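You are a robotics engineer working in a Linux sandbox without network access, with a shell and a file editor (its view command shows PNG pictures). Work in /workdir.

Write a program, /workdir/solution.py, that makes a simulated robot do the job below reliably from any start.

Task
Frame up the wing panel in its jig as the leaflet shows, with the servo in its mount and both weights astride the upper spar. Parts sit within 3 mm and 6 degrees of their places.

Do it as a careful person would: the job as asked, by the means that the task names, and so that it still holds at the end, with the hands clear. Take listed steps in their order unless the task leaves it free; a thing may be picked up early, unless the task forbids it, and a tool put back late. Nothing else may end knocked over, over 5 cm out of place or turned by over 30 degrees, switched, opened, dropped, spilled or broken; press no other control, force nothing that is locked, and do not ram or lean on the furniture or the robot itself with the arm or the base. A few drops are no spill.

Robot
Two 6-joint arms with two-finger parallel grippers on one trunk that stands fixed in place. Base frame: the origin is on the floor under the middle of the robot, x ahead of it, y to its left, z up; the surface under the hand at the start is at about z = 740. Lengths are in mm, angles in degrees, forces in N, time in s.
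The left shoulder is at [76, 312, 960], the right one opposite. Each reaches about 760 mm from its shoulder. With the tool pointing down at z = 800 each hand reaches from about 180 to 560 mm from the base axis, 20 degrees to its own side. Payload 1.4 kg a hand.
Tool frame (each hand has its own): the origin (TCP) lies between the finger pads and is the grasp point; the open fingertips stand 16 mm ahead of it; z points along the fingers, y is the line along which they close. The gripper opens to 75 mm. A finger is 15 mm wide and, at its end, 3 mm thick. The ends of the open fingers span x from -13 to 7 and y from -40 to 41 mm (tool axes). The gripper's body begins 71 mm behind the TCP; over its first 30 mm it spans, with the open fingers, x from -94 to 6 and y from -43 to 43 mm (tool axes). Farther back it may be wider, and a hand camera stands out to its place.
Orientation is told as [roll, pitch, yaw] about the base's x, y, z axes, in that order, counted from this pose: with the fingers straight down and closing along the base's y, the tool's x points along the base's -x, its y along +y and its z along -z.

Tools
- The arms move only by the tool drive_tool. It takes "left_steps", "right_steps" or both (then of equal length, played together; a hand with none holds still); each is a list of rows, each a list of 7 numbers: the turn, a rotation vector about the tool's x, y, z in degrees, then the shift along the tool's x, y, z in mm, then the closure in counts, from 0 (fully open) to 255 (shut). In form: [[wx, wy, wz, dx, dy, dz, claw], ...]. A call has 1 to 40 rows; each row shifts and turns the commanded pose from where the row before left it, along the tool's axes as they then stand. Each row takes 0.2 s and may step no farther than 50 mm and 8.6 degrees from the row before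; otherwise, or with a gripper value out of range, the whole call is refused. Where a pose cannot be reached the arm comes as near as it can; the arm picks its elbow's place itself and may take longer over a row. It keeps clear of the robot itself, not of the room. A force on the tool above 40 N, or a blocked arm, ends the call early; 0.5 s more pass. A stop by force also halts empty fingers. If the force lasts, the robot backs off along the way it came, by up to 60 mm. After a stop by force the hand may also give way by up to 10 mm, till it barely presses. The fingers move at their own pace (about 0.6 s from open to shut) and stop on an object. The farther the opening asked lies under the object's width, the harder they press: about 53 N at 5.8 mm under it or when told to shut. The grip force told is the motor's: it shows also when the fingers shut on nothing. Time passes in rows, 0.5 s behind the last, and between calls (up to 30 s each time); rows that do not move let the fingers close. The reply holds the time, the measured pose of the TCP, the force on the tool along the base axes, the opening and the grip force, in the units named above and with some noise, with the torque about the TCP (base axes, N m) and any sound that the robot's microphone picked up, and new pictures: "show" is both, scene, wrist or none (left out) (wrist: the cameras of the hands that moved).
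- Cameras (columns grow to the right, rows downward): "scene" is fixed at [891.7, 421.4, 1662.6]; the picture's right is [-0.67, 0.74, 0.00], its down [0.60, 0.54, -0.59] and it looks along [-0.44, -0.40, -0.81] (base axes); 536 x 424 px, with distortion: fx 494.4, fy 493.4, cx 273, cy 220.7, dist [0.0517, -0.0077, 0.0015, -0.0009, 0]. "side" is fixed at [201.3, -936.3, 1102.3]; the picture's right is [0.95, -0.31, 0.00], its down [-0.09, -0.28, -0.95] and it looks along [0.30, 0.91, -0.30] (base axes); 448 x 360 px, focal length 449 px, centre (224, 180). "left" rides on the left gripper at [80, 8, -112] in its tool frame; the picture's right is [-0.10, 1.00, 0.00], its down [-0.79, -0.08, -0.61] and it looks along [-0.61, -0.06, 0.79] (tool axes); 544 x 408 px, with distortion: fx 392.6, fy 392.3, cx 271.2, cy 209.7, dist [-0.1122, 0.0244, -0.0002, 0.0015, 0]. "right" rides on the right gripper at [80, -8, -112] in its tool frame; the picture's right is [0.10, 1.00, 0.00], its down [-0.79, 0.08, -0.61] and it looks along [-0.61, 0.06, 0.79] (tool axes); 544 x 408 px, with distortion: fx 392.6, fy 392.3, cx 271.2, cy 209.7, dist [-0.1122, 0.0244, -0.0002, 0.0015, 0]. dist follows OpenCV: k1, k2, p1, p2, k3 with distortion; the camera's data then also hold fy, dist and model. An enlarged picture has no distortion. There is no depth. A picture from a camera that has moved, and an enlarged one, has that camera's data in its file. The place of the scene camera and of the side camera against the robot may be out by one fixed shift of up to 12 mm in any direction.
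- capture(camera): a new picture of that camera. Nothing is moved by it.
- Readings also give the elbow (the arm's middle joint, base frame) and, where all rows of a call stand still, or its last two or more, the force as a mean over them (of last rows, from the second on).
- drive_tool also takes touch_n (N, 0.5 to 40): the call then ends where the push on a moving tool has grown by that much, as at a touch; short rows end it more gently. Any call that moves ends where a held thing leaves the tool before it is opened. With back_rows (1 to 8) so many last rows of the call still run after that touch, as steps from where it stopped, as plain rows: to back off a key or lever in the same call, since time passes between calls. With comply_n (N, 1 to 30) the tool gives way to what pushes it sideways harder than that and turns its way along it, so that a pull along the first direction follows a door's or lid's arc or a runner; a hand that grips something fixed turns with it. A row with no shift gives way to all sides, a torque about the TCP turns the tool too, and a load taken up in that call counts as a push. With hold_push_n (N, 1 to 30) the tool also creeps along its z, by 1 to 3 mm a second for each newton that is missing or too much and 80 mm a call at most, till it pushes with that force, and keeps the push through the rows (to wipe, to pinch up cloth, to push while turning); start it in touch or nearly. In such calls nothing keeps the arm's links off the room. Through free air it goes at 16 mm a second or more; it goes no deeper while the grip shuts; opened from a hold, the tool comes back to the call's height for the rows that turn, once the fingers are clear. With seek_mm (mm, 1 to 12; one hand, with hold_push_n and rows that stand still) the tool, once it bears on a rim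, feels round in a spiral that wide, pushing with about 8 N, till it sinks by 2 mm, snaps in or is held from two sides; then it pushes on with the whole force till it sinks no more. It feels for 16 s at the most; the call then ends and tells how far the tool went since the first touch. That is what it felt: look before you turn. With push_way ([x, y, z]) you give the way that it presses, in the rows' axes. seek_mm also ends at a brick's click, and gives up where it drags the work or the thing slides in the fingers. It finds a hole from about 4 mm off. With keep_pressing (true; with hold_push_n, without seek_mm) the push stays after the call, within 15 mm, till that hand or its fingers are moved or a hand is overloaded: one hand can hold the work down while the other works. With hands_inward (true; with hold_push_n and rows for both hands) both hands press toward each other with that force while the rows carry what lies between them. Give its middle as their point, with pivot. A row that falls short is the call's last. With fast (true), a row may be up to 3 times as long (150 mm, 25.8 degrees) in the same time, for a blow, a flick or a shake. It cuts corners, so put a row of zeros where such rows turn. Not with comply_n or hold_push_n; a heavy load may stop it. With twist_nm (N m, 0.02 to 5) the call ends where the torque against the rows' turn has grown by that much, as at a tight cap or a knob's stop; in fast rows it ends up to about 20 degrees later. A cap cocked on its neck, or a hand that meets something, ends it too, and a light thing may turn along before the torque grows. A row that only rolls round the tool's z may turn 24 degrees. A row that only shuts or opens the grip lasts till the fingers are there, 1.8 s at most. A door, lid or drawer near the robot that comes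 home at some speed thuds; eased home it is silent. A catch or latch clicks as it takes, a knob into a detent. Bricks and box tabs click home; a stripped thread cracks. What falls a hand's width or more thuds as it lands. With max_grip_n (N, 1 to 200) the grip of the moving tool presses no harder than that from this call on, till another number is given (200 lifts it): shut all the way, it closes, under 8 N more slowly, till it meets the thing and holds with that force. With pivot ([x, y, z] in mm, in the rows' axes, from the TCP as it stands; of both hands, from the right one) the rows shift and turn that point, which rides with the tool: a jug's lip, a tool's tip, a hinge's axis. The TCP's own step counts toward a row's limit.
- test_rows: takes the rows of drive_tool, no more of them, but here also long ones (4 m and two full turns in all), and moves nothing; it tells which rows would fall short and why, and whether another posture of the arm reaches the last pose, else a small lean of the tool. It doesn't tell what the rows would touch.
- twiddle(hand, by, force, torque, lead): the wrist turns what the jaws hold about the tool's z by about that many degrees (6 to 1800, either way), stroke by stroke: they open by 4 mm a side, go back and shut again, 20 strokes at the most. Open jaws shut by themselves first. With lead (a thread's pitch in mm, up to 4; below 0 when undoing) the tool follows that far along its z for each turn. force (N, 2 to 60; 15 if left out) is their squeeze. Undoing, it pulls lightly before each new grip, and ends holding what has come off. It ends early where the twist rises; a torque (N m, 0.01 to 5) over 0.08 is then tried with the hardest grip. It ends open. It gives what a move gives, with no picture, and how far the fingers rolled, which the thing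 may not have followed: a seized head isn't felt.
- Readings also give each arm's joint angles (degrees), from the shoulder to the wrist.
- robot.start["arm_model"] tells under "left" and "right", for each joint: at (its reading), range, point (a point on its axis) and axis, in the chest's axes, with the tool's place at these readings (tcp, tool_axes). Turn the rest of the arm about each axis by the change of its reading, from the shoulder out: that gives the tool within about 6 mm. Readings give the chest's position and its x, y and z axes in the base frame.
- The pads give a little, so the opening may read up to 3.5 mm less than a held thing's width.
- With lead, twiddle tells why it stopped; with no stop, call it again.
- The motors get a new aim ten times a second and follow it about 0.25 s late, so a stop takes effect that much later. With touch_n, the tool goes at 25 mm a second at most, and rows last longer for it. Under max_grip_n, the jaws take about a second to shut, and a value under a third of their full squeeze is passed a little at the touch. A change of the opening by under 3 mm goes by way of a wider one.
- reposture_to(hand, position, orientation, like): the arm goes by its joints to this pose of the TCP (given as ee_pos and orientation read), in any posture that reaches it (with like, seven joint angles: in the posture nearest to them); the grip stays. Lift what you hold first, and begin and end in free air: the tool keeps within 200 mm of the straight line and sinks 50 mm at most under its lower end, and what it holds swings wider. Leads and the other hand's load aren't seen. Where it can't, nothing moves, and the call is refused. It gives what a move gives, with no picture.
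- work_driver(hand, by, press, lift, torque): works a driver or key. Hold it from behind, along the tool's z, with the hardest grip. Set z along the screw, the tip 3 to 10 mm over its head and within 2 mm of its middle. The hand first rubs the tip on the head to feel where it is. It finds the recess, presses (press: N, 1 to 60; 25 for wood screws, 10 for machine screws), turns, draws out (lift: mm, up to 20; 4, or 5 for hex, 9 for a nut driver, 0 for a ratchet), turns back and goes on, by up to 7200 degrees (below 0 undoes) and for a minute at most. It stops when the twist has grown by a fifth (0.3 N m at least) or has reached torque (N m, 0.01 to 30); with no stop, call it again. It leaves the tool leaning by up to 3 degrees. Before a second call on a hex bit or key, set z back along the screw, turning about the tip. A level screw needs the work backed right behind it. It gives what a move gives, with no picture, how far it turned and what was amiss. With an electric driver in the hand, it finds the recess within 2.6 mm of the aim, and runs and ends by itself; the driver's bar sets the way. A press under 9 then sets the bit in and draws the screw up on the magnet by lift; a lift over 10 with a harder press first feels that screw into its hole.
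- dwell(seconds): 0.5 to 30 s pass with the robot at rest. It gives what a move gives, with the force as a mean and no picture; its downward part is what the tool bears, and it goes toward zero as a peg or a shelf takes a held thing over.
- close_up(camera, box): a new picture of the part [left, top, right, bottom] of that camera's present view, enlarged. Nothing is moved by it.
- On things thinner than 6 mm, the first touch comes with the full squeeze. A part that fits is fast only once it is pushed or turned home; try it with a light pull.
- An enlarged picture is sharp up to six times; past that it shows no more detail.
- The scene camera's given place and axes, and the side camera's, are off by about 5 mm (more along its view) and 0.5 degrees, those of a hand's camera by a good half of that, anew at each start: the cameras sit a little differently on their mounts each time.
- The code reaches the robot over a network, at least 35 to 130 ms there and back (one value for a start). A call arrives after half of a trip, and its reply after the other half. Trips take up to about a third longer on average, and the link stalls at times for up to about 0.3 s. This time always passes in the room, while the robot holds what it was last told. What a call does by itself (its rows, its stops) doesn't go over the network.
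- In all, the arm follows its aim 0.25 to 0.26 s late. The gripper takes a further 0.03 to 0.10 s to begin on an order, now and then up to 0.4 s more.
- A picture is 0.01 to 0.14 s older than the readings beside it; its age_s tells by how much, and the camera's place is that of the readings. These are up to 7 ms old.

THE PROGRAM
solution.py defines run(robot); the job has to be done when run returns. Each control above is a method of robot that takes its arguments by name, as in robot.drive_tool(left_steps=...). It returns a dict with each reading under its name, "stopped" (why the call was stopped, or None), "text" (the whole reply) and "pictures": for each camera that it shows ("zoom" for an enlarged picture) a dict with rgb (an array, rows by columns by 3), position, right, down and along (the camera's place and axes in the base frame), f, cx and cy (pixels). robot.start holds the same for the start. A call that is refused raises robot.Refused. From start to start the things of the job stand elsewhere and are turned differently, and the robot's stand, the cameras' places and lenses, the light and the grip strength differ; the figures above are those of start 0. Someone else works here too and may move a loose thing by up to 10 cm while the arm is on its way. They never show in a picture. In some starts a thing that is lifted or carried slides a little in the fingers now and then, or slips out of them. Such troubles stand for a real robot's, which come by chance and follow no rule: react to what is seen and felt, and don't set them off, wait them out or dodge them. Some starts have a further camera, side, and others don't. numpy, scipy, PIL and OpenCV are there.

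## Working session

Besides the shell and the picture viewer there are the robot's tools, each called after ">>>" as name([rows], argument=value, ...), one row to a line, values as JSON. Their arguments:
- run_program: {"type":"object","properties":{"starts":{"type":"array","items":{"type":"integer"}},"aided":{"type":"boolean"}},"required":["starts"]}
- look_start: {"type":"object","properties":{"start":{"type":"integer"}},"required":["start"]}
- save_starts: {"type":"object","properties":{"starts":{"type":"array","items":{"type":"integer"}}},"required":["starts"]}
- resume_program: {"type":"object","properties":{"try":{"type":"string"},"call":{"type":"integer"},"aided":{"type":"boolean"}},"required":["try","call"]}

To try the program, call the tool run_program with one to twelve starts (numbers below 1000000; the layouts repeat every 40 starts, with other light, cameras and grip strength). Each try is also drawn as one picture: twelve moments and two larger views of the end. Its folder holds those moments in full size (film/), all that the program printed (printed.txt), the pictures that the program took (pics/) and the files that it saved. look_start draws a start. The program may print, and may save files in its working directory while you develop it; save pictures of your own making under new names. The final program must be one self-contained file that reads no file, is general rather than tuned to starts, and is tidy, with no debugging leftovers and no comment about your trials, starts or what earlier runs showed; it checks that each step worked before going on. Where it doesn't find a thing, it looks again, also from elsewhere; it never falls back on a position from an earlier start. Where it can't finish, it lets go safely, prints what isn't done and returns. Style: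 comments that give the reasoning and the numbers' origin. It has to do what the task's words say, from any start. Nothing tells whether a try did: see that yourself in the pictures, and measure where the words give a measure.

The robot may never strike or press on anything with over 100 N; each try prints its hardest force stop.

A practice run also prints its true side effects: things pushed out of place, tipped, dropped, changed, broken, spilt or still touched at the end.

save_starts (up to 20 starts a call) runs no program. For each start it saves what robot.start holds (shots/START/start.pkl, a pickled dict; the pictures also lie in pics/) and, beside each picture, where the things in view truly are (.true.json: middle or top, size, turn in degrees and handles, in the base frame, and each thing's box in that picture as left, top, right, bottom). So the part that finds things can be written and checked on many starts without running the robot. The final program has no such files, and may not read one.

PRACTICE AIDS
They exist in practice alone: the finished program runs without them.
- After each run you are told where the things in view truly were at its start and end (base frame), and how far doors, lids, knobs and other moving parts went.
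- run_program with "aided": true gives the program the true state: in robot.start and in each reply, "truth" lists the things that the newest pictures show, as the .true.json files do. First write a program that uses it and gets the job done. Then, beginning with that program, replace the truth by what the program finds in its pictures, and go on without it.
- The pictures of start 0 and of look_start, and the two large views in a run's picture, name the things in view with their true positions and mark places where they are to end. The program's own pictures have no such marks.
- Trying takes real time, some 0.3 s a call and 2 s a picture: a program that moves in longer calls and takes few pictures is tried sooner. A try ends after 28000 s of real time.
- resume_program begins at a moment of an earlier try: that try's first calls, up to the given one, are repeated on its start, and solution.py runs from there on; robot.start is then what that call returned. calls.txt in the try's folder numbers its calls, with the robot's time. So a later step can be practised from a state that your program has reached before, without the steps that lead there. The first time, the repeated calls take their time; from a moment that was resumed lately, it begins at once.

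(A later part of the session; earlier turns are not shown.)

View /workdir/pics/m.png

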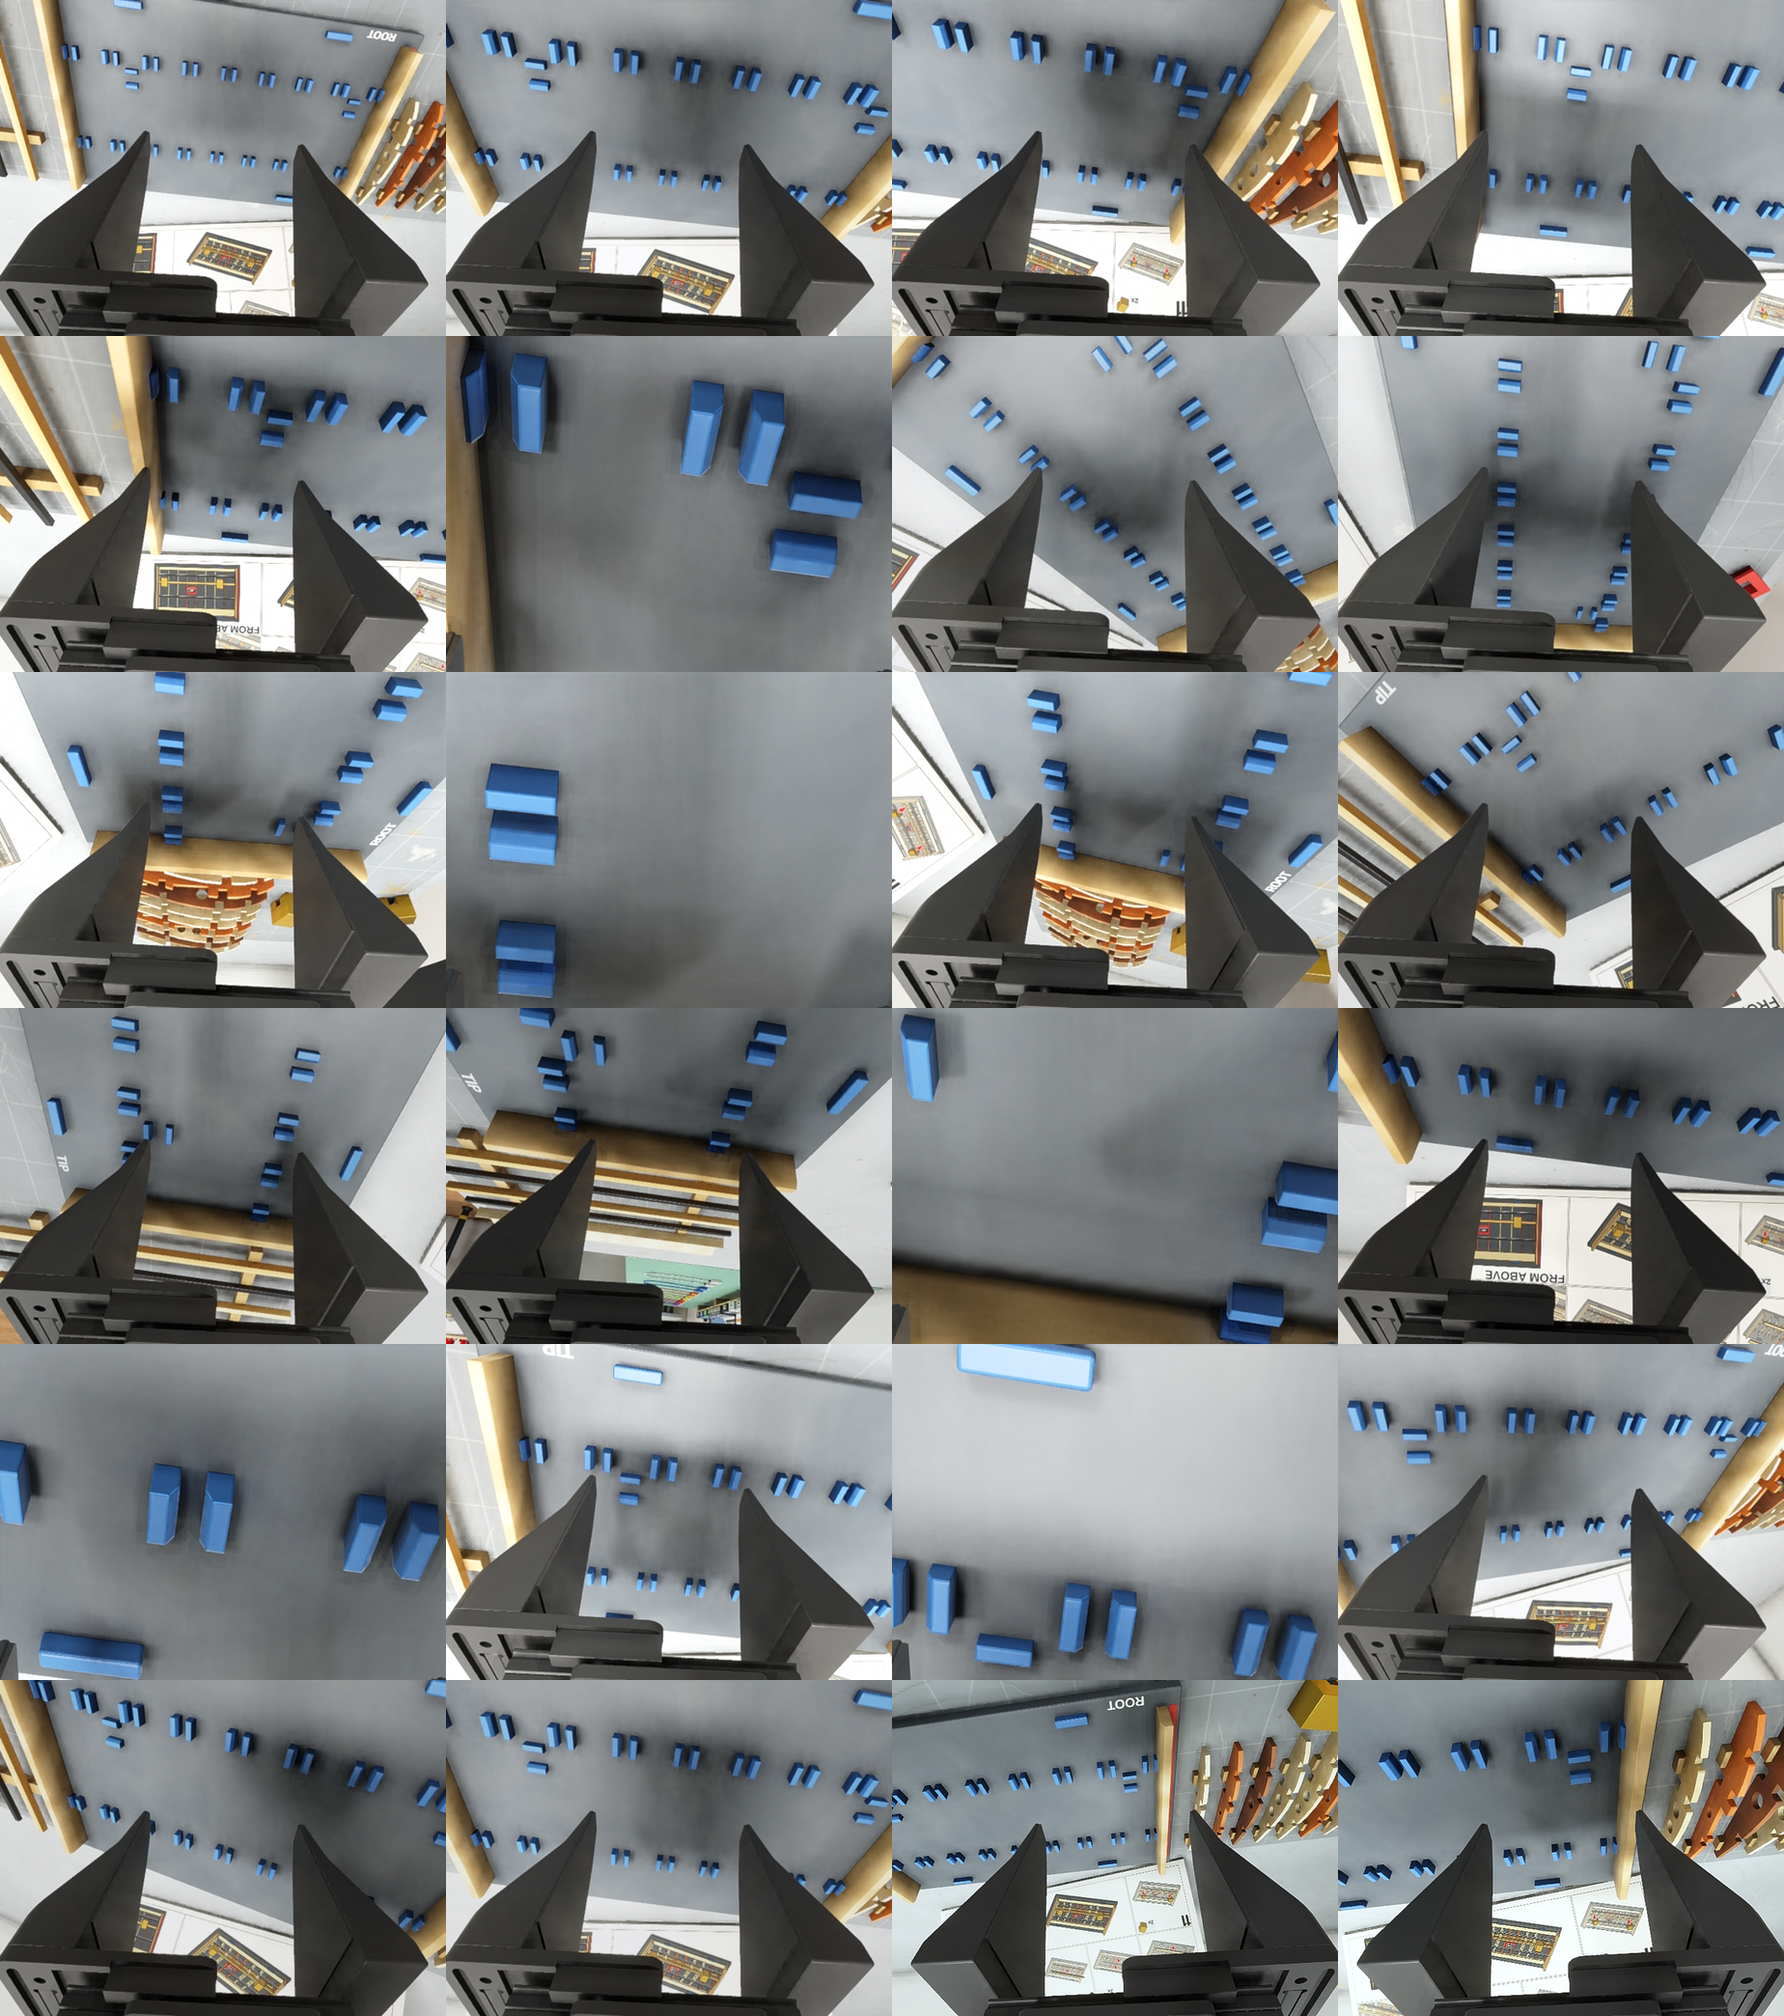

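```bash
cd /workdir; mkdir -p src; cat > src/10_geometry.py <<'E'
# ======================================================================================
# Poses.  A pose is a 4x4 matrix in mm; a twist is (turn vector in rad, shift in mm).
# ======================================================================================

DEG = np.pi / 180
UP = np.array([0., 0., 1.])
TOOL_DOWN = np.diag([-1., 1., -1.])      # the tool's axes at orientation [0, 0, 0]


def pose(R=None, p=(0, 0, 0)):
    T = np.eye(4)
    if R is not None:
        T[:3, :3] = R
    T[:3, 3] = p
    return T


def at(x=0., y=0., z=0., roll=0., pitch=0., yaw=0.):
    return pose(Rotation.from_euler('xyz', [roll, pitch, yaw], degrees=True).as_matrix(), (x, y, z))


def inv(T):
    return pose(T[:3, :3].T, -T[:3, :3].T @ T[:3, 3])


def apply(T, points):
    return np.asarray(points, float) @ T[:3, :3].T + T[:3, 3]


def turn(vector):
    return cv2.Rodrigues(np.asarray(vector, float))[0]


def turn_vector(R):
    return Rotation.from_matrix(R).as_rotvec()


def from_twist(t):
    return pose(turn(t[:3]), t[3:])


def to_twist(T):
    return np.r_[turn_vector(T[:3, :3]), T[:3, 3]]


def cross_matrix(v):
    return np.array([[0, -v[2], v[1]], [v[2], 0, -v[0]], [-v[1], v[0], 0]])


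def adjoint(T):
    """Carries a twist from the frame T into the frame that T is given in."""
    A = np.zeros((6, 6))
    A[:3, :3] = A[3:, 3:] = T[:3, :3]
    A[3:, :3] = cross_matrix(T[:3, 3]) @ T[:3, :3]
    return A


def spread(degrees, mm):
    """Covariance of a twist from its standard deviations (one number, or one per axis)."""
    return np.diag(np.r_[np.ones(3) * degrees * DEG, np.ones(3) * mm] ** 2)


def carried(T, cov):
    A = adjoint(T)
    return A @ cov @ A.T


def shifted(T, by):
    return pose(T[:3, :3], T[:3, 3] + by)


def heading(T):
    return np.degrees(np.arctan2(T[1, 0], T[0, 0]))


def tilt(T):
    return np.degrees(np.arccos(np.clip(T[2, 2], -1, 1)))


def gap(A, B):
    """Distance (mm) and angle (degrees) between two poses."""
    t = to_twist(inv(A) @ B)
    return np.linalg.norm(t[3:]), np.degrees(np.linalg.norm(t[:3]))

E
cat > src/20_vision.py <<'E'
# ======================================================================================
# Seeing.  Every thing is a polyhedron.  It is drawn at its expected pose, the picture is
# searched across each drawn edge for a step of the expected colours, and the pose is
# moved until drawn and found edges agree.
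# ======================================================================================

# Per paint: warmth = log(red / blue) and log brightness of a face turned upward.  Only
# their differences across an edge are used, so exposure and colour cast drop out.
PAINTS = dict(unknown=(0., 0.), plate=(-.15, -.45), mat=(-.05, -.1), blue=(-.9, -.45), spruce=(.6, .2),
              balsa=(.4, .35), brown=(.85, -.4), orange=(1.4, -.2), red=(1.2, -.45), brass=(1.2, .1),
              black=(0., -1.3), white=(0., .35), finger=(0., -1.4))
PAINT = {name: i for i, name in enumerate(PAINTS)}
PAINT_LOOK = np.array(list(PAINTS.values()))


class Solid:
    """Corners, faces (corner lists, anticlockwise from outside) and a paint for each face."""

    def __init__(self, corners, faces, paints):
        self.corners, self.faces, self.paints = np.array(corners, float), faces, np.array(paints)
        normals, edges, waiting = [], [], {}
        for i, face in enumerate(faces):
            p = self.corners[face]
            n = np.cross(p - p[0], np.roll(p, -1, 0) - p[0]).sum(0)
            normals.append(n / max(np.linalg.norm(n), 1e-9))
            for a, b in zip(face, face[1:] + face[:1]):
                if (b, a) in waiting:
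                    edges.append((a, b, i, waiting.pop((b, a))))
                else:
                    waiting[a, b] = i
        self.normals, self.edges = np.array(normals), np.array(edges)
        self.anchors = self.corners[[face[0] for face in faces]]


def prism(outline, axis, low, high, paint):
    """An outline in the two other axes (in x, y, z order), drawn out along the given axis."""
    outline = np.array(outline, float)
    x, y = outline.T
    if (x @ np.roll(y, -1) > y @ np.roll(x, -1)) == (axis == 1):
        outline = outline[::-1]
    n = len(outline)
    corners = np.vstack([np.insert(outline, axis, end, 1) for end in (low, high)])
    faces = [list(range(n))[::-1], list(range(n, 2 * n))]
    faces += [[i, (i + 1) % n, (i + 1) % n + n, i + n] for i in range(n)]
    return Solid(corners, faces, [PAINT[paint]] * len(faces))


def box(x, y, z, paint):
    return prism([(x[0], y[0]), (x[1], y[0]), (x[1], y[1]), (x[0], y[1])], 2, *z, paint)


def union(solids):
    corners, faces, paints = [], [], []
    for s in solids:
        faces += [[i + len(corners) for i in face] for face in s.faces]
        corners += list(s.corners)
        paints += list(s.paints)
    return Solid(corners, faces, paints)


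def moved(solid, T):
    return Solid(apply(T, solid.corners), solid.faces, solid.paints)


class View:
    """An enlarged picture (those have no distortion) with its camera's data."""

    def __init__(self, picture):
        self.rgb = picture['rgb'].astype(np.float32)
        self.f, self.centre = picture['f'], np.array([picture['cx'], picture['cy']])
        self.height, self.width = self.rgb.shape[:2]
        axes = np.array([picture['right'], picture['down'], picture['along']]).T
        self.told = pose(Rotation.from_matrix(axes).as_matrix(), picture['position'])
        self.smooth = cv2.GaussianBlur(self.rgb, (0, 0), .7)

    def project(self, points):
        """Pixels of points in the camera's frame."""
        return points[..., :2] / np.maximum(points[..., 2:], 1e-3) * self.f + self.centre

    def rays(self, pixels):
        flat = (np.asarray(pixels, float) - self.centre) / self.f
        return np.concatenate([flat, np.ones_like(flat[..., :1])], -1)

    def colours(self, pixels):
        pixels = pixels.astype(np.float32)
        return cv2.remap(self.smooth, pixels[..., 0], pixels[..., 1], cv2.INTER_CUBIC,
                         borderMode=cv2.BORDER_REPLICATE)


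def warmth_and_light(rgb):
    rgb = np.maximum(rgb, 0) + 12          # the offset keeps the grain of dark pixels out
    return np.stack([np.log(rgb[..., 0] / rgb[..., 2]), np.log(rgb.mean(-1))], -1)


def clip_near(p, near=15.):
    """The part of a polygon that lies in front of the camera."""
    kept = []
    for a, b in zip(p, np.roll(p, -1, 0)):
        if a[2] >= near:
            kept.append(a)
        if (a[2] >= near) != (b[2] >= near):
            kept.append(a + (b - a) * (near - a[2]) / (b[2] - a[2]))
    return np.array(kept)


class Drawing:
    """Depth-buffer drawing of (solid, pose in the camera's frame) pairs."""

    def __init__(self, view, things, up):
        shape = view.height, view.width
        self.nearness = np.zeros(shape, np.float32)           # 1 / depth
        self.face = np.zeros(shape, np.int32)
        looks, paints, owners = [np.zeros((1, 2))], [[PAINT['unknown']]], [[-1]]
        columns = ((np.arange(view.width) - view.centre[0]) / view.f).astype(np.float32)
        rows = ((np.arange(view.height) - view.centre[1]) / view.f).astype(np.float32)[:, None]
        first = 1
        for number, (solid, T) in enumerate(things):
            corners, normals = apply(T, solid.corners), solid.normals @ T[:3, :3].T
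            offsets = (apply(T, solid.anchors) * normals).sum(1)
            pixels = view.project(corners)
            for i in np.flatnonzero(offsets < -1e-3):
                face = solid.faces[i]
                outline = pixels[face]
                if corners[face, 2].min() < 15:
                    cut = clip_near(corners[face])
                    if len(cut) < 3:
                        continue
                    outline = view.project(cut)
                x0, y0 = np.maximum(outline.min(0), 0).astype(int)
                x1, y1 = np.minimum(outline.max(0) + 2, shape[::-1]).astype(int)
                if x1 <= x0 or y1 <= y0:
                    continue
                inside = np.zeros((y1 - y0, x1 - x0), np.uint8)
                cv2.fillPoly(inside, [np.round((outline - (x0, y0)) * 8).astype(np.int32)], 1, shift=3)
                a, b, c = normals[i] / offsets[i]
                nearness = np.minimum(a * columns[x0:x1] + (b * rows[y0:y1] + c),
                                      1 / max(corners[face, 2].min(), 15))
                front = (inside > 0) & (nearness > self.nearness[y0:y1, x0:x1])
                self.nearness[y0:y1, x0:x1][front] = nearness[front]
                self.face[y0:y1, x0:x1][front] = first + i
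            look = PAINT_LOOK[solid.paints].copy()
            look[:, 1] -= .55 * (1 - np.maximum(normals @ up, 0))     # upright faces get less light
            looks.append(look)
            paints.append(solid.paints)
            owners.append(np.full(len(look), number))
            first += len(look)
        self.looks, self.paints, self.owners = map(np.concatenate, (looks, paints, owners))
        self.paint, self.owner = self.paints[self.face], self.owners[self.face]


class Edges:
    """Points on a solid's visible edges, each with the colour steps found across it."""

    CANDIDATES = 3

    def __init__(self, view, drawing, solid, T, reach, spacing=5, margin=5):
        self.view, self.T = view, T
        self.sample(view, drawing, solid, T, spacing, margin)
        if len(self.points):
            self.search(view, int(np.ceil(reach)))

    def sample(self, view, drawing, solid, T, spacing, margin):
        corners, normals = apply(T, solid.corners), solid.normals @ T[:3, :3].T
        facing = (apply(T, solid.anchors) * normals).sum(1) < 0
        e = solid.edges[facing[solid.edges[:, 2]] | facing[solid.edges[:, 3]]]
        a, b = corners[e[:, 0]], corners[e[:, 1]]
        depth = np.maximum((a[:, 2] + b[:, 2]) / 2, 60)
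        length = np.minimum(np.linalg.norm(b - a, axis=1) * view.f / depth,
                            np.linalg.norm(view.project(b) - view.project(a), axis=1))
        count = np.where(length > 4, np.maximum(length // spacing, 1), 0).astype(int)
        which = np.repeat(np.arange(len(e)), count)
        share = (np.arange(len(which)) - np.repeat(np.cumsum(count) - count, count) + 1) / (count[which] + 1)
        points = a[which] + (b - a)[which] * share[:, None]
        pixels = view.project(points)
        along = view.project(points + (b - a)[which] * 1e-3) - pixels
        along /= np.maximum(np.linalg.norm(along, axis=1, keepdims=True), 1e-12)
        across = along[:, ::-1] * (-1, 1)
        keep = (points[:, 2] > 20) & (pixels > 5).all(1) & (pixels < (view.width - 6, view.height - 6)).all(1)
        keep = np.flatnonzero(keep)
        sides = [tuple(np.round(pixels[keep] + across[keep] * s).astype(int).T[::-1]) for s in (-1.8, 0, 1.8)]
        in_front = 1 / np.maximum(drawing.nearness[sides[1]], 1e-9) > points[keep, 2] * (1 - 4 / view.f) - .5
        size = 2 * margin + 1
        by_finger = cv2.dilate((drawing.paint == PAINT['finger']).astype(np.uint8), np.ones((size, size)))
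        step = drawing.looks[drawing.face[sides[2]]] - drawing.looks[drawing.face[sides[0]]]
        step /= (.25, .6)                  # how much each of the two varies within one paint
        good = in_front & (np.linalg.norm(step, axis=1) > .75) & (by_finger[sides[1]] == 0)
        keep = keep[good]
        self.step, self.edge, self.share = step[good], e[which[keep]], share[keep]
        self.points, self.pixels, self.across = points[keep], pixels[keep], across[keep]

    def search(self, view, reach):
        offsets = np.arange(-reach - 3, reach + 4)
        line = self.pixels[:, None] + self.across[:, None] * offsets[:, None]
        sideways = self.across[:, None, ::-1] * (-1, 1)
        rgb = sum(view.colours(line + sideways * s) for s in (-1.2, 0, 1.2)) / 3
        look = warmth_and_light(rgb) / (.25, .6)
        found = look[:, 5:-1] - look[:, 1:-5]
        match = (found * self.step[:, None]).sum(2) / (self.step ** 2).sum(1)[:, None]
        slope = rgb[:, 3:-1] - rgb[:, 1:-3]
        strength = np.hypot(1.5 * (slope[..., 0] - slope[..., 2]), .7 * slope.mean(2))
        before, here, after = strength[:, :-2], strength[:, 1:-1], strength[:, 2:]
        inside = ((line[:, 3:-3] > 2) & (line[:, 3:-3] < (view.width - 3, view.height - 3))).all(2)
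        score = ((here >= before) & (here > after) & inside) * np.clip((match - .15) / .4, 0, 1)
        score = score * np.clip(here / 14, 0, 1)
        peak = offsets[3:-3] + .5 * (before - after) / np.minimum(before - 2 * here + after, -1e-6)
        best = np.argsort(-score + 1e-3 * abs(offsets[3:-3]), 1)[:, :self.CANDIDATES]
        self.score = np.take_along_axis(score, best, 1)
        self.offset = np.where(self.score > 0, np.take_along_axis(peak, best, 1), 1e3)

    def jacobian(self):
        """Pixels across each edge for a twist of the solid in its own frame."""
        p, n = self.points, self.across
        g = np.c_[n, -(n * p[:, :2]).sum(1) / p[:, 2]] * (self.view.f / p[:, 2:])
        return np.c_[np.cross(p, g), g] @ adjoint(self.T)

    def weigh(self, moves, blur):
        """For expected moves across the edges: each point's weight, found offset and likelihood."""
        near = self.score * np.exp(-.5 * np.minimum(((self.offset - moves[..., None]) / blur) ** 2, 60))
        total = near.sum(-1)
        offset = (near * self.offset).sum(-1) / np.maximum(total, 1e-12)
        return total / (total + .15), offset, np.log1p(near.max(-1) / .15)


class Sighting:
    """A fitted pose, the covariance of its twist, and the share and count of edge points found."""

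    def __init__(self, T, cov, share=0., count=0, information=None):
        self.T, self.cov, self.share, self.count = T, cov, share, count
        self.information = np.zeros((6, 6)) if information is None else information

    def good(self, share=.5, count=25):
        return self.share >= share and self.count >= count


def track(view, solid, T, cov, others, up, riders=()):
    """Fits the pose (in the camera's frame) of a solid expected at T with twist covariance cov.

    others: what else is in view; riders: unfitted things, in the solid's frame, that move with it.
    """
    expected, stiffness, reach = T, np.linalg.inv(cov), None
    result = Sighting(T, cov)
    for stage in range(3):
        drawing = Drawing(view, [(solid, T)] + [(s, T @ S) for s, S in riders] + list(others), up)
        if reach is None:
            edges = Edges(view, drawing, solid, T, 0)
            if len(edges.points) < 8:
                return result
            J = edges.jacobian()
            reach = np.clip(2.8 * np.sqrt(np.percentile(((J @ cov) * J).sum(1), 90)), 4, 45)
        edges = Edges(view, drawing, solid, T, reach)
        if len(edges.points) < 8:
            return result
        J, prior = edges.jacobian(), to_twist(inv(T) @ expected)
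        # Errors along one edge go together, so all the points count as 60 independent ones at most.
        worth = min(.5, 60 / len(J))
        twists = np.zeros((1, 6))
        if reach > 5:                      # a wide search has false minima: start from many poses
            draws = np.random.default_rng(0).normal(size=(int(4 * reach), 6))
            twists = np.vstack([twists, draws @ np.linalg.cholesky(cov).T * (1.2 if stage == 0 else .1)])
        pairs = (J[:, :, None] * J[:, None]).reshape(-1, 36)
        for blur in np.geomspace(np.clip(reach / 4, 1.5, 7), .7, 9):
            weight, offset, fit = edges.weigh(twists @ J.T, blur)
            weight = weight * worth / (.6 * blur) ** 2
            information = (weight @ pairs).reshape(-1, 6, 6)
            twists = np.linalg.solve(information + stiffness,
                                     ((weight * offset) @ J + stiffness @ prior)[..., None])[..., 0]
            if len(twists) > 8:
                merit = fit.sum(1) * worth - .5 * (((twists - prior) @ stiffness) * (twists - prior)).sum(1)
                twists = twists[np.argsort(-merit)[:max(8, int(.6 * len(twists)))]]
        weight, offset, fit = edges.weigh(twists @ J.T, 1.)
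        merit = fit.sum(1) * worth - .5 * (((twists - prior) @ stiffness) * (twists - prior)).sum(1)
        best = np.argmax(merit)
        T, move = T @ from_twist(twists[best]), abs(J @ twists[best]).max()
        information = (weight[best] * worth / .45 ** 2 @ pairs).reshape(6, 6)
        found = weight[best] > .5
        result = Sighting(T, np.linalg.inv(information + stiffness), found.mean(), found.sum(), information)
        result.edges, result.found = edges, found
        if move < 1.5:
            break
        reach = np.clip(move / 3, 4, 8)
    return result

E
cat > dev/dv.py <<'E'
import numpy as np, cv2, pickle, glob, json, time, os
from scipy.spatial.transform import Rotation
from scipy.optimize import least_squares
np.set_printoptions(precision=2,suppress=True,linewidth=170)
def load(*names):
    for n in names:
        f=glob.glob('/workdir/src/%s*'%n)[0]; exec(compile(open(f).read(),f,'exec'),globals())
load('10','20')
def overlay(view,edges_list,scale=2):
    im=cv2.resize(view.rgb.astype(np.uint8),None,fx=scale,fy=scale,interpolation=cv2.INTER_CUBIC)[...,::-1].copy()
    for s in edges_list:
        if not hasattr(s,'edges'): continue
        e=s.edges; P=view.project(apply(s.T@inv(e.T),e.points))
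        for p,f in zip(P,s.found):
            cv2.circle(im,tuple(np.round(((p+.5)*scale-.5)*8).astype(int)),8,(0,255,0) if f else (0,0,255),-1,cv2.LINE_AA,3)
    return im
def sheet(ims,cols,out='/workdir/pics/m.png'):
    h=max(i.shape[0] for i in ims);w=max(i.shape[1] for i in ims)
    W=np.zeros((h*((len(ims)+cols-1)//cols),w*cols,3),np.uint8)
    for k,i in enumerate(ims): W[h*(k//cols):h*(k//cols)+i.shape[0],w*(k%cols):w*(k%cols)+i.shape[1]]=i
    cv2.imwrite(out,W)
def tool_pose(r,h): return pose(at(0,0,0,*r[h+'_orientation'])[:3,:3]@TOOL_DOWN,r[h+'_ee_pos'])
E
cat > dev/fitjig.py <<'E'
import sys; sys.path.insert(0,'/workdir/dev')
from dv import *
L=pickle.load(open('runs/005_start2/log.pkl','rb'))
print([k for k in L[2][2]], L[2][2]['text'][:300])
names=dict(ch=10,ci=2.5,co=7.5,cw=1.5,cd=3,cl=6,xf=-43,xr=55,sh=8,si=4.5,so=9.5,sw=1.5,sd=3,sl=6,xs=-25,y1=133,y2=-95,th=6,l0=-88.3,l1=-94.3,t0=102.3,t1=108.3,tl=12,ty=95,fh=24,fi=157,fo=165,fw=2,fd=5,f0=-90,f1=110,pt=8,p0=-102,p1=122,py=175)
def jig(p):
    globals().update({'_'+k:v for k,v in p.items()})
    S=[]
    for k in range(9):
        y=152-38*k
        for x in (_xf,_xr):
            for s in (-1,1): S.append(prism([(y+s*_ci,0),(y+s*_co,0),(y+s*_co,_ch),(y+s*(_ci+_cw),_ch),(y+s*_ci,_ch-_cd)],0,x-_cl,x+_cl,'blue'))
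    for y in (_y1,_y2):
        for s in (-1,1): S.append(prism([(_xs+s*_si,0),(_xs+s*_so,0),(_xs+s*_so,_sh),(_xs+s*(_si+_sw),_sh),(_xs+s*_si,_sh-_sd)],1,y-_sl,y+_sl,'blue'))
    for y in (-_ty,_ty):
        S.append(box((_l1,_l0),(y-_tl,y+_tl),(0,_th),'blue'));S.append(box((_t0,_t1),(y-_tl,y+_tl),(0,_th),'blue'))
    for s in (-1,1): S.append(prism([(s*_fi,0),(s*_fo,0),(s*_fo,_fh),(s*(_fi+_fw),_fh),(s*_fi,_fh-_fd)],0,_f0,_f1,'spruce'))
    S.append(box((_p0,_p1),(-_py,_py),(-_pt,0),'plate'))
    return union(S)
def fingers(h):
    from scipy.spatial import ConvexHull
    S=[]
    for s in (-1,1):
        S.append(prism([(8,17),(8,-70),(-70,-70),(-14,17)],1,*sorted((s*36,s*44)),'finger'))
        S.append(prism([(s*36,17),(s*42,17),(s*80,-70),(s*36,-70)],0,-3,8,'finger'))
    S.append(box((-94,10),(-80,80),(-100,-62),'finger'))
    return union(S)
F=fingers(0)
V=[];last=None
for kind,a,r in L:
    if kind=='go': last=r
    if kind=='zoom':
        v=View(r['pictures']['zoom']); v.hand=a[0]; v.tool=tool_pose(last,a[0]); v.q=last[a[0]+'_joint angles']; v.full=a[1][0]==0; V.append(v)
J0=at(490,-160,760); S=jig(names); out=[]
mat=box((-400,400),(-600,600),(-20,-8),'mat')
for i,v in enumerate(V):
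    C=inv(v.told); t=time.time()
    T=C@J0 if v.full else V[i-1].T
    cov=carried(inv(T),spread(2.5,6))+spread(0.1,8) if v.full else spread(.1,.5)
    oth=[(F,C@v.tool)]
    s=track(v,S,T,cov,oth,C[:3,:3]@UP,[(mat,np.eye(4))])
    s=track(v,S,s.T,carried(inv(s.T),spread(.5,2)),oth,C[:3,:3]@UP,[(mat,np.eye(4))])
    v.T=s.T; W=v.told@s.T
    print(i,v.hand,'%.2f %d'%(s.share,s.count),W[:3,3],Rotation.from_matrix(W[:3,:3]).as_euler('xyz',degrees=True),'%.2f'%(time.time()-t))
    out.append(overlay(v,[s],1))
sheet(out[:12],4)
pickle.dump([v.T for v in V],open('/tmp/T.pkl','wb'))
E
python3 dev/fitjig.py
```

```text
['stopped', 'text', 't', 'left_ee_pos', 'left_orientation', 'left_ft_force', 'left_mean force', 'left_torque', 'left_gripper_width', 'left_grip_force', 'left_joint angles', 'left_elbow', 'right_ee_pos', 'right_orientation', 'right_ft_force', 'right_mean force', 'right_torque', 'right_gripper_width', 'right_grip_force', 'right_joint angles', 'right_elbow', "right joints allow a turn about the tool's z of", 'chest position', 'chest axes', 'truth', 'pictures'] t: 6.1
left_ee_pos: [285.2, 421.8, 970.4]
left_orientation: [0.8, 0.7, 0.1]
left_ft_force: [0.2, 0.2, 0.5]
left_mean force: [0.03, -0.03, -0.11]
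left_torque: [0.01, 0.0, 0.01]
left_gripper_width: 75.1
left_grip_force: 0.1
left_joint angles: [-23.8, 5.4, 0.0, 101.3, 73.7, 91.0, -23.8]
left_elbow: [10
0 right 0.85 431 [ 476.35 -152.71  768.38] [ 1.65 -2.8  -2.28] 0.21
1 right 0.82 393 [ 474.62 -152.13  768.41] [ 2.   -4.05 -2.31] 0.17
2 right 0.81 353 [ 468.28 -147.51  765.37] [ 3.09 -3.14 -2.45] 0.16
3 right 0.84 294 [ 477.26 -157.99  764.46] [ 0.19 -3.21 -2.47] 0.14
4 right 0.77 330 [ 478.95 -159.38  772.38] [ 1.37 -3.92 -2.43] 0.15
5 right 0.68 308 [ 478.9  -159.31  771.8 ] [ 1.17 -3.37 -2.47] 0.09
6 right 0.90 321 [ 472.36 -151.87  764.75] [ 1.04 -2.43 -2.24] 0.21
7 right 0.19 54 [ 471.72 -159.68  760.59] [ 1.37  0.79 -0.6 ] 0.18
8 right 0.33 120 [ 471.95 -153.64  779.67] [-0.84 -1.87 -2.  ] 0.18
9 right 0.03 5 [ 472.37 -154.83  776.92] [-1.18 -1.89 -2.07] 0.14
10 right 0.72 254 [ 464.57 -146.73  766.66] [ 3.68 -1.29 -1.95] 0.21
11 right 0.84 326 [ 477.43 -160.89  762.98] [-0.51 -3.43 -2.53] 0.15
12 right 0.88 290 [ 476.93 -163.07  762.97] [-1.33 -2.85 -2.5 ] 0.14
13 right 0.73 290 [ 476.6  -160.95  762.17] [-1.16 -4.37 -1.87] 0.15
14 right 0.64 208 [ 476.98 -160.92  760.98] [-1.77 -3.47 -2.03] 0.10
15 right 0.71 261 [ 476.61 -151.94  766.41] [ 1.31 -4.42 -2.13] 0.10
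16 right 0.76 283 [ 477.12 -151.58  764.88] [ 1.82 -5.6  -2.3 ] 0.09
17 right 0.74 352 [ 475.57 -158.58  765.67] [ 0.61 -2.13 -2.53] 0.13
18 right 0.71 267 [ 475.37 -158.17  767.12] [ 1.28 -2.49 -2.38] 0.10
19 right 0.78 353 [ 475.56 -156.86  768.38] [ 1.72 -2.48 -2.36] 0.12
20 right 0.83 390 [ 471.33 -150.36  764.72] [ 2.7  -3.15 -1.99] 0.13
21 right 0.82 391 [ 475.28 -153.8   768.71] [ 2.15 -4.02 -2.57] 0.13
22 left 0.77 385 [ 471.82 -174.09  779.62] [-2.21 -2.21  0.88] 0.13
23 left 0.78 340 [ 470.75 -171.32  776.36] [-2.07 -2.77  1.05] 0.11
24 left 0.40 251 [ 488.48 -168.68  780.57] [-1.21 -1.83  1.21] 0.16
25 left 0.59 354 [ 482.85 -169.68  772.7 ] [ 0.84 -1.52  1.03] 0.17
26 left 0.52 260 [ 470.26 -164.34  778.85] [-1.37 -1.31  1.19] 0.15
27 left 0.39 166 [ 478.43 -172.55  776.67] [-1.73  0.03  1.1 ] 0.10
```

```bash
cd /workdir; cat >> dev/dv.py <<'E'
def bundle(views,make,params,free,others,riders=(),rounds=4,sig=3.,verbose=True,cov=None,tie=None):
    """views: have .T (solid in camera), .up; fits params + per-view poses"""
    for it in range(rounds):
        S=make(params); D=[(make({**params,k:params[k]+.01}).corners-S.corners)/.01 for k in free]
        H=np.eye(len(free))/sig**2; g=np.zeros(len(free)); sh=[]
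        for v in views:
            c=cov if cov is not None else spread(.3,1.)
            s=track(v,S,v.T,c,others(v),v.up,riders); v.T=s.T; v.s=s; sh.append(s.share)
            if s.share<.3: continue
            e=Edges(v,Drawing(v,[(S,v.T)]+[(a,v.T@b) for a,b in riders]+others(v),v.up),S,v.T,6,spacing=3)
            w,off,_=e.weigh(np.zeros(len(e.points)),[3,2,1.5,1,1,1,1,1][it]); J=e.jacobian()
            A=np.stack([(J[:,3:]*(d[e.edge[:,0]]*(1-e.share[:,None])+d[e.edge[:,1]]*e.share[:,None])).sum(1) for d in D],1)
            w=w*.3; Hpp=(J.T*w)@J+np.linalg.inv(c)*(1e-2 if cov is None else 1); Hpa=(J.T*w)@A
            H+=(A.T*w)@A-Hpa.T@np.linalg.solve(Hpp,Hpa); g+=(A.T*w)@off-Hpa.T@np.linalg.solve(Hpp,(J.T*w)@off)
        d=np.linalg.solve(H,g); sd=np.sqrt(np.diag(np.linalg.inv(H)))
        for k,x in zip(free,d): params[k]+=x
        if verbose: print('share %.2f'%np.mean(sh),'min %.2f'%min(sh))
    print(' '.join('%s=%.2f(%.2f)'%(k,params[k],s) for k,s in zip(free,sd)))
    return params
E
sed -i 's/J0=at(490,-160,760)/J0=at(473,-158,767)/; s/^    print(i,v.hand/    if 0: print(i,v.hand/' dev/fitjig.py
cat >> dev/fitjig.py <<'E'
for v in V: v.up=inv(v.told)[:3,:3]@UP
free=[k for k in names if k not in('xs',)]
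bundle(V,jig,names,free,lambda v:[(F,inv(v.told)@v.tool)],[(mat,np.eye(4))],rounds=7)
sheet([overlay(V[i],[V[i].s],2)[:600] for i in (5,13,16,23)],2)
pickle.dump([v.T for v in V],open('/tmp/T.pkl','wb'))
print([round(v.s.share,2) for v in V])
E
python3 dev/fitjig.py | tail -9
```

```text
share 0.76 min 0.43
share 0.89 min 0.52
share 0.91 min 0.51
share 0.91 min 0.51
share 0.91 min 0.52
share 0.91 min 0.51
share 0.91 min 0.52
ch=7.58(0.03) ci=2.41(0.01) co=7.43(0.01) cw=1.20(0.03) cd=2.64(0.12) cl=6.01(0.01) xf=-43.01(0.04) xr=54.96(0.07) sh=5.54(0.06) si=4.37(0.05) so=9.46(0.03) sw=1.30(0.08) sd=2.48(0.24) sl=6.00(0.03) y1=133.08(0.10) y2=-95.04(0.04) th=6.06(0.07) l0=-87.85(0.07) l1=-93.70(0.07) t0=102.02(0.13) t1=107.66(0.16) tl=11.83(0.04) ty=95.02(0.06) fh=25.85(0.10) fi=156.82(0.04) fo=164.67(0.07) fw=2.13(0.08) fd=7.06(0.94) f0=-90.12(0.12) f1=109.76(0.31) pt=20.80(3.00) p0=-101.75(0.10) p1=113.68(0.35) py=174.45(0.09)
[np.float64(0.91), np.float64(0.91), np.float64(0.97), np.float64(0.85), np.float64(0.96), np.float64(0.93), np.float64(0.95), np.float64(0.98), np.float64(0.91), np.float64(0.99), np.float64(0.91), np.float64(0.94), np.float64(0.94), np.float64(0.86), np.float64(0.96), np.float64(0.95), np.float64(0.98), np.float64(0.92), np.float64(0.97), np.float64(0.9), np.float64(0.91), np.float64(0.91), np.float64(0.89), np.float64(0.94), np.float64(0.52), np.float64(0.7), np.float64(0.85), np.float64(0.96)]
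```

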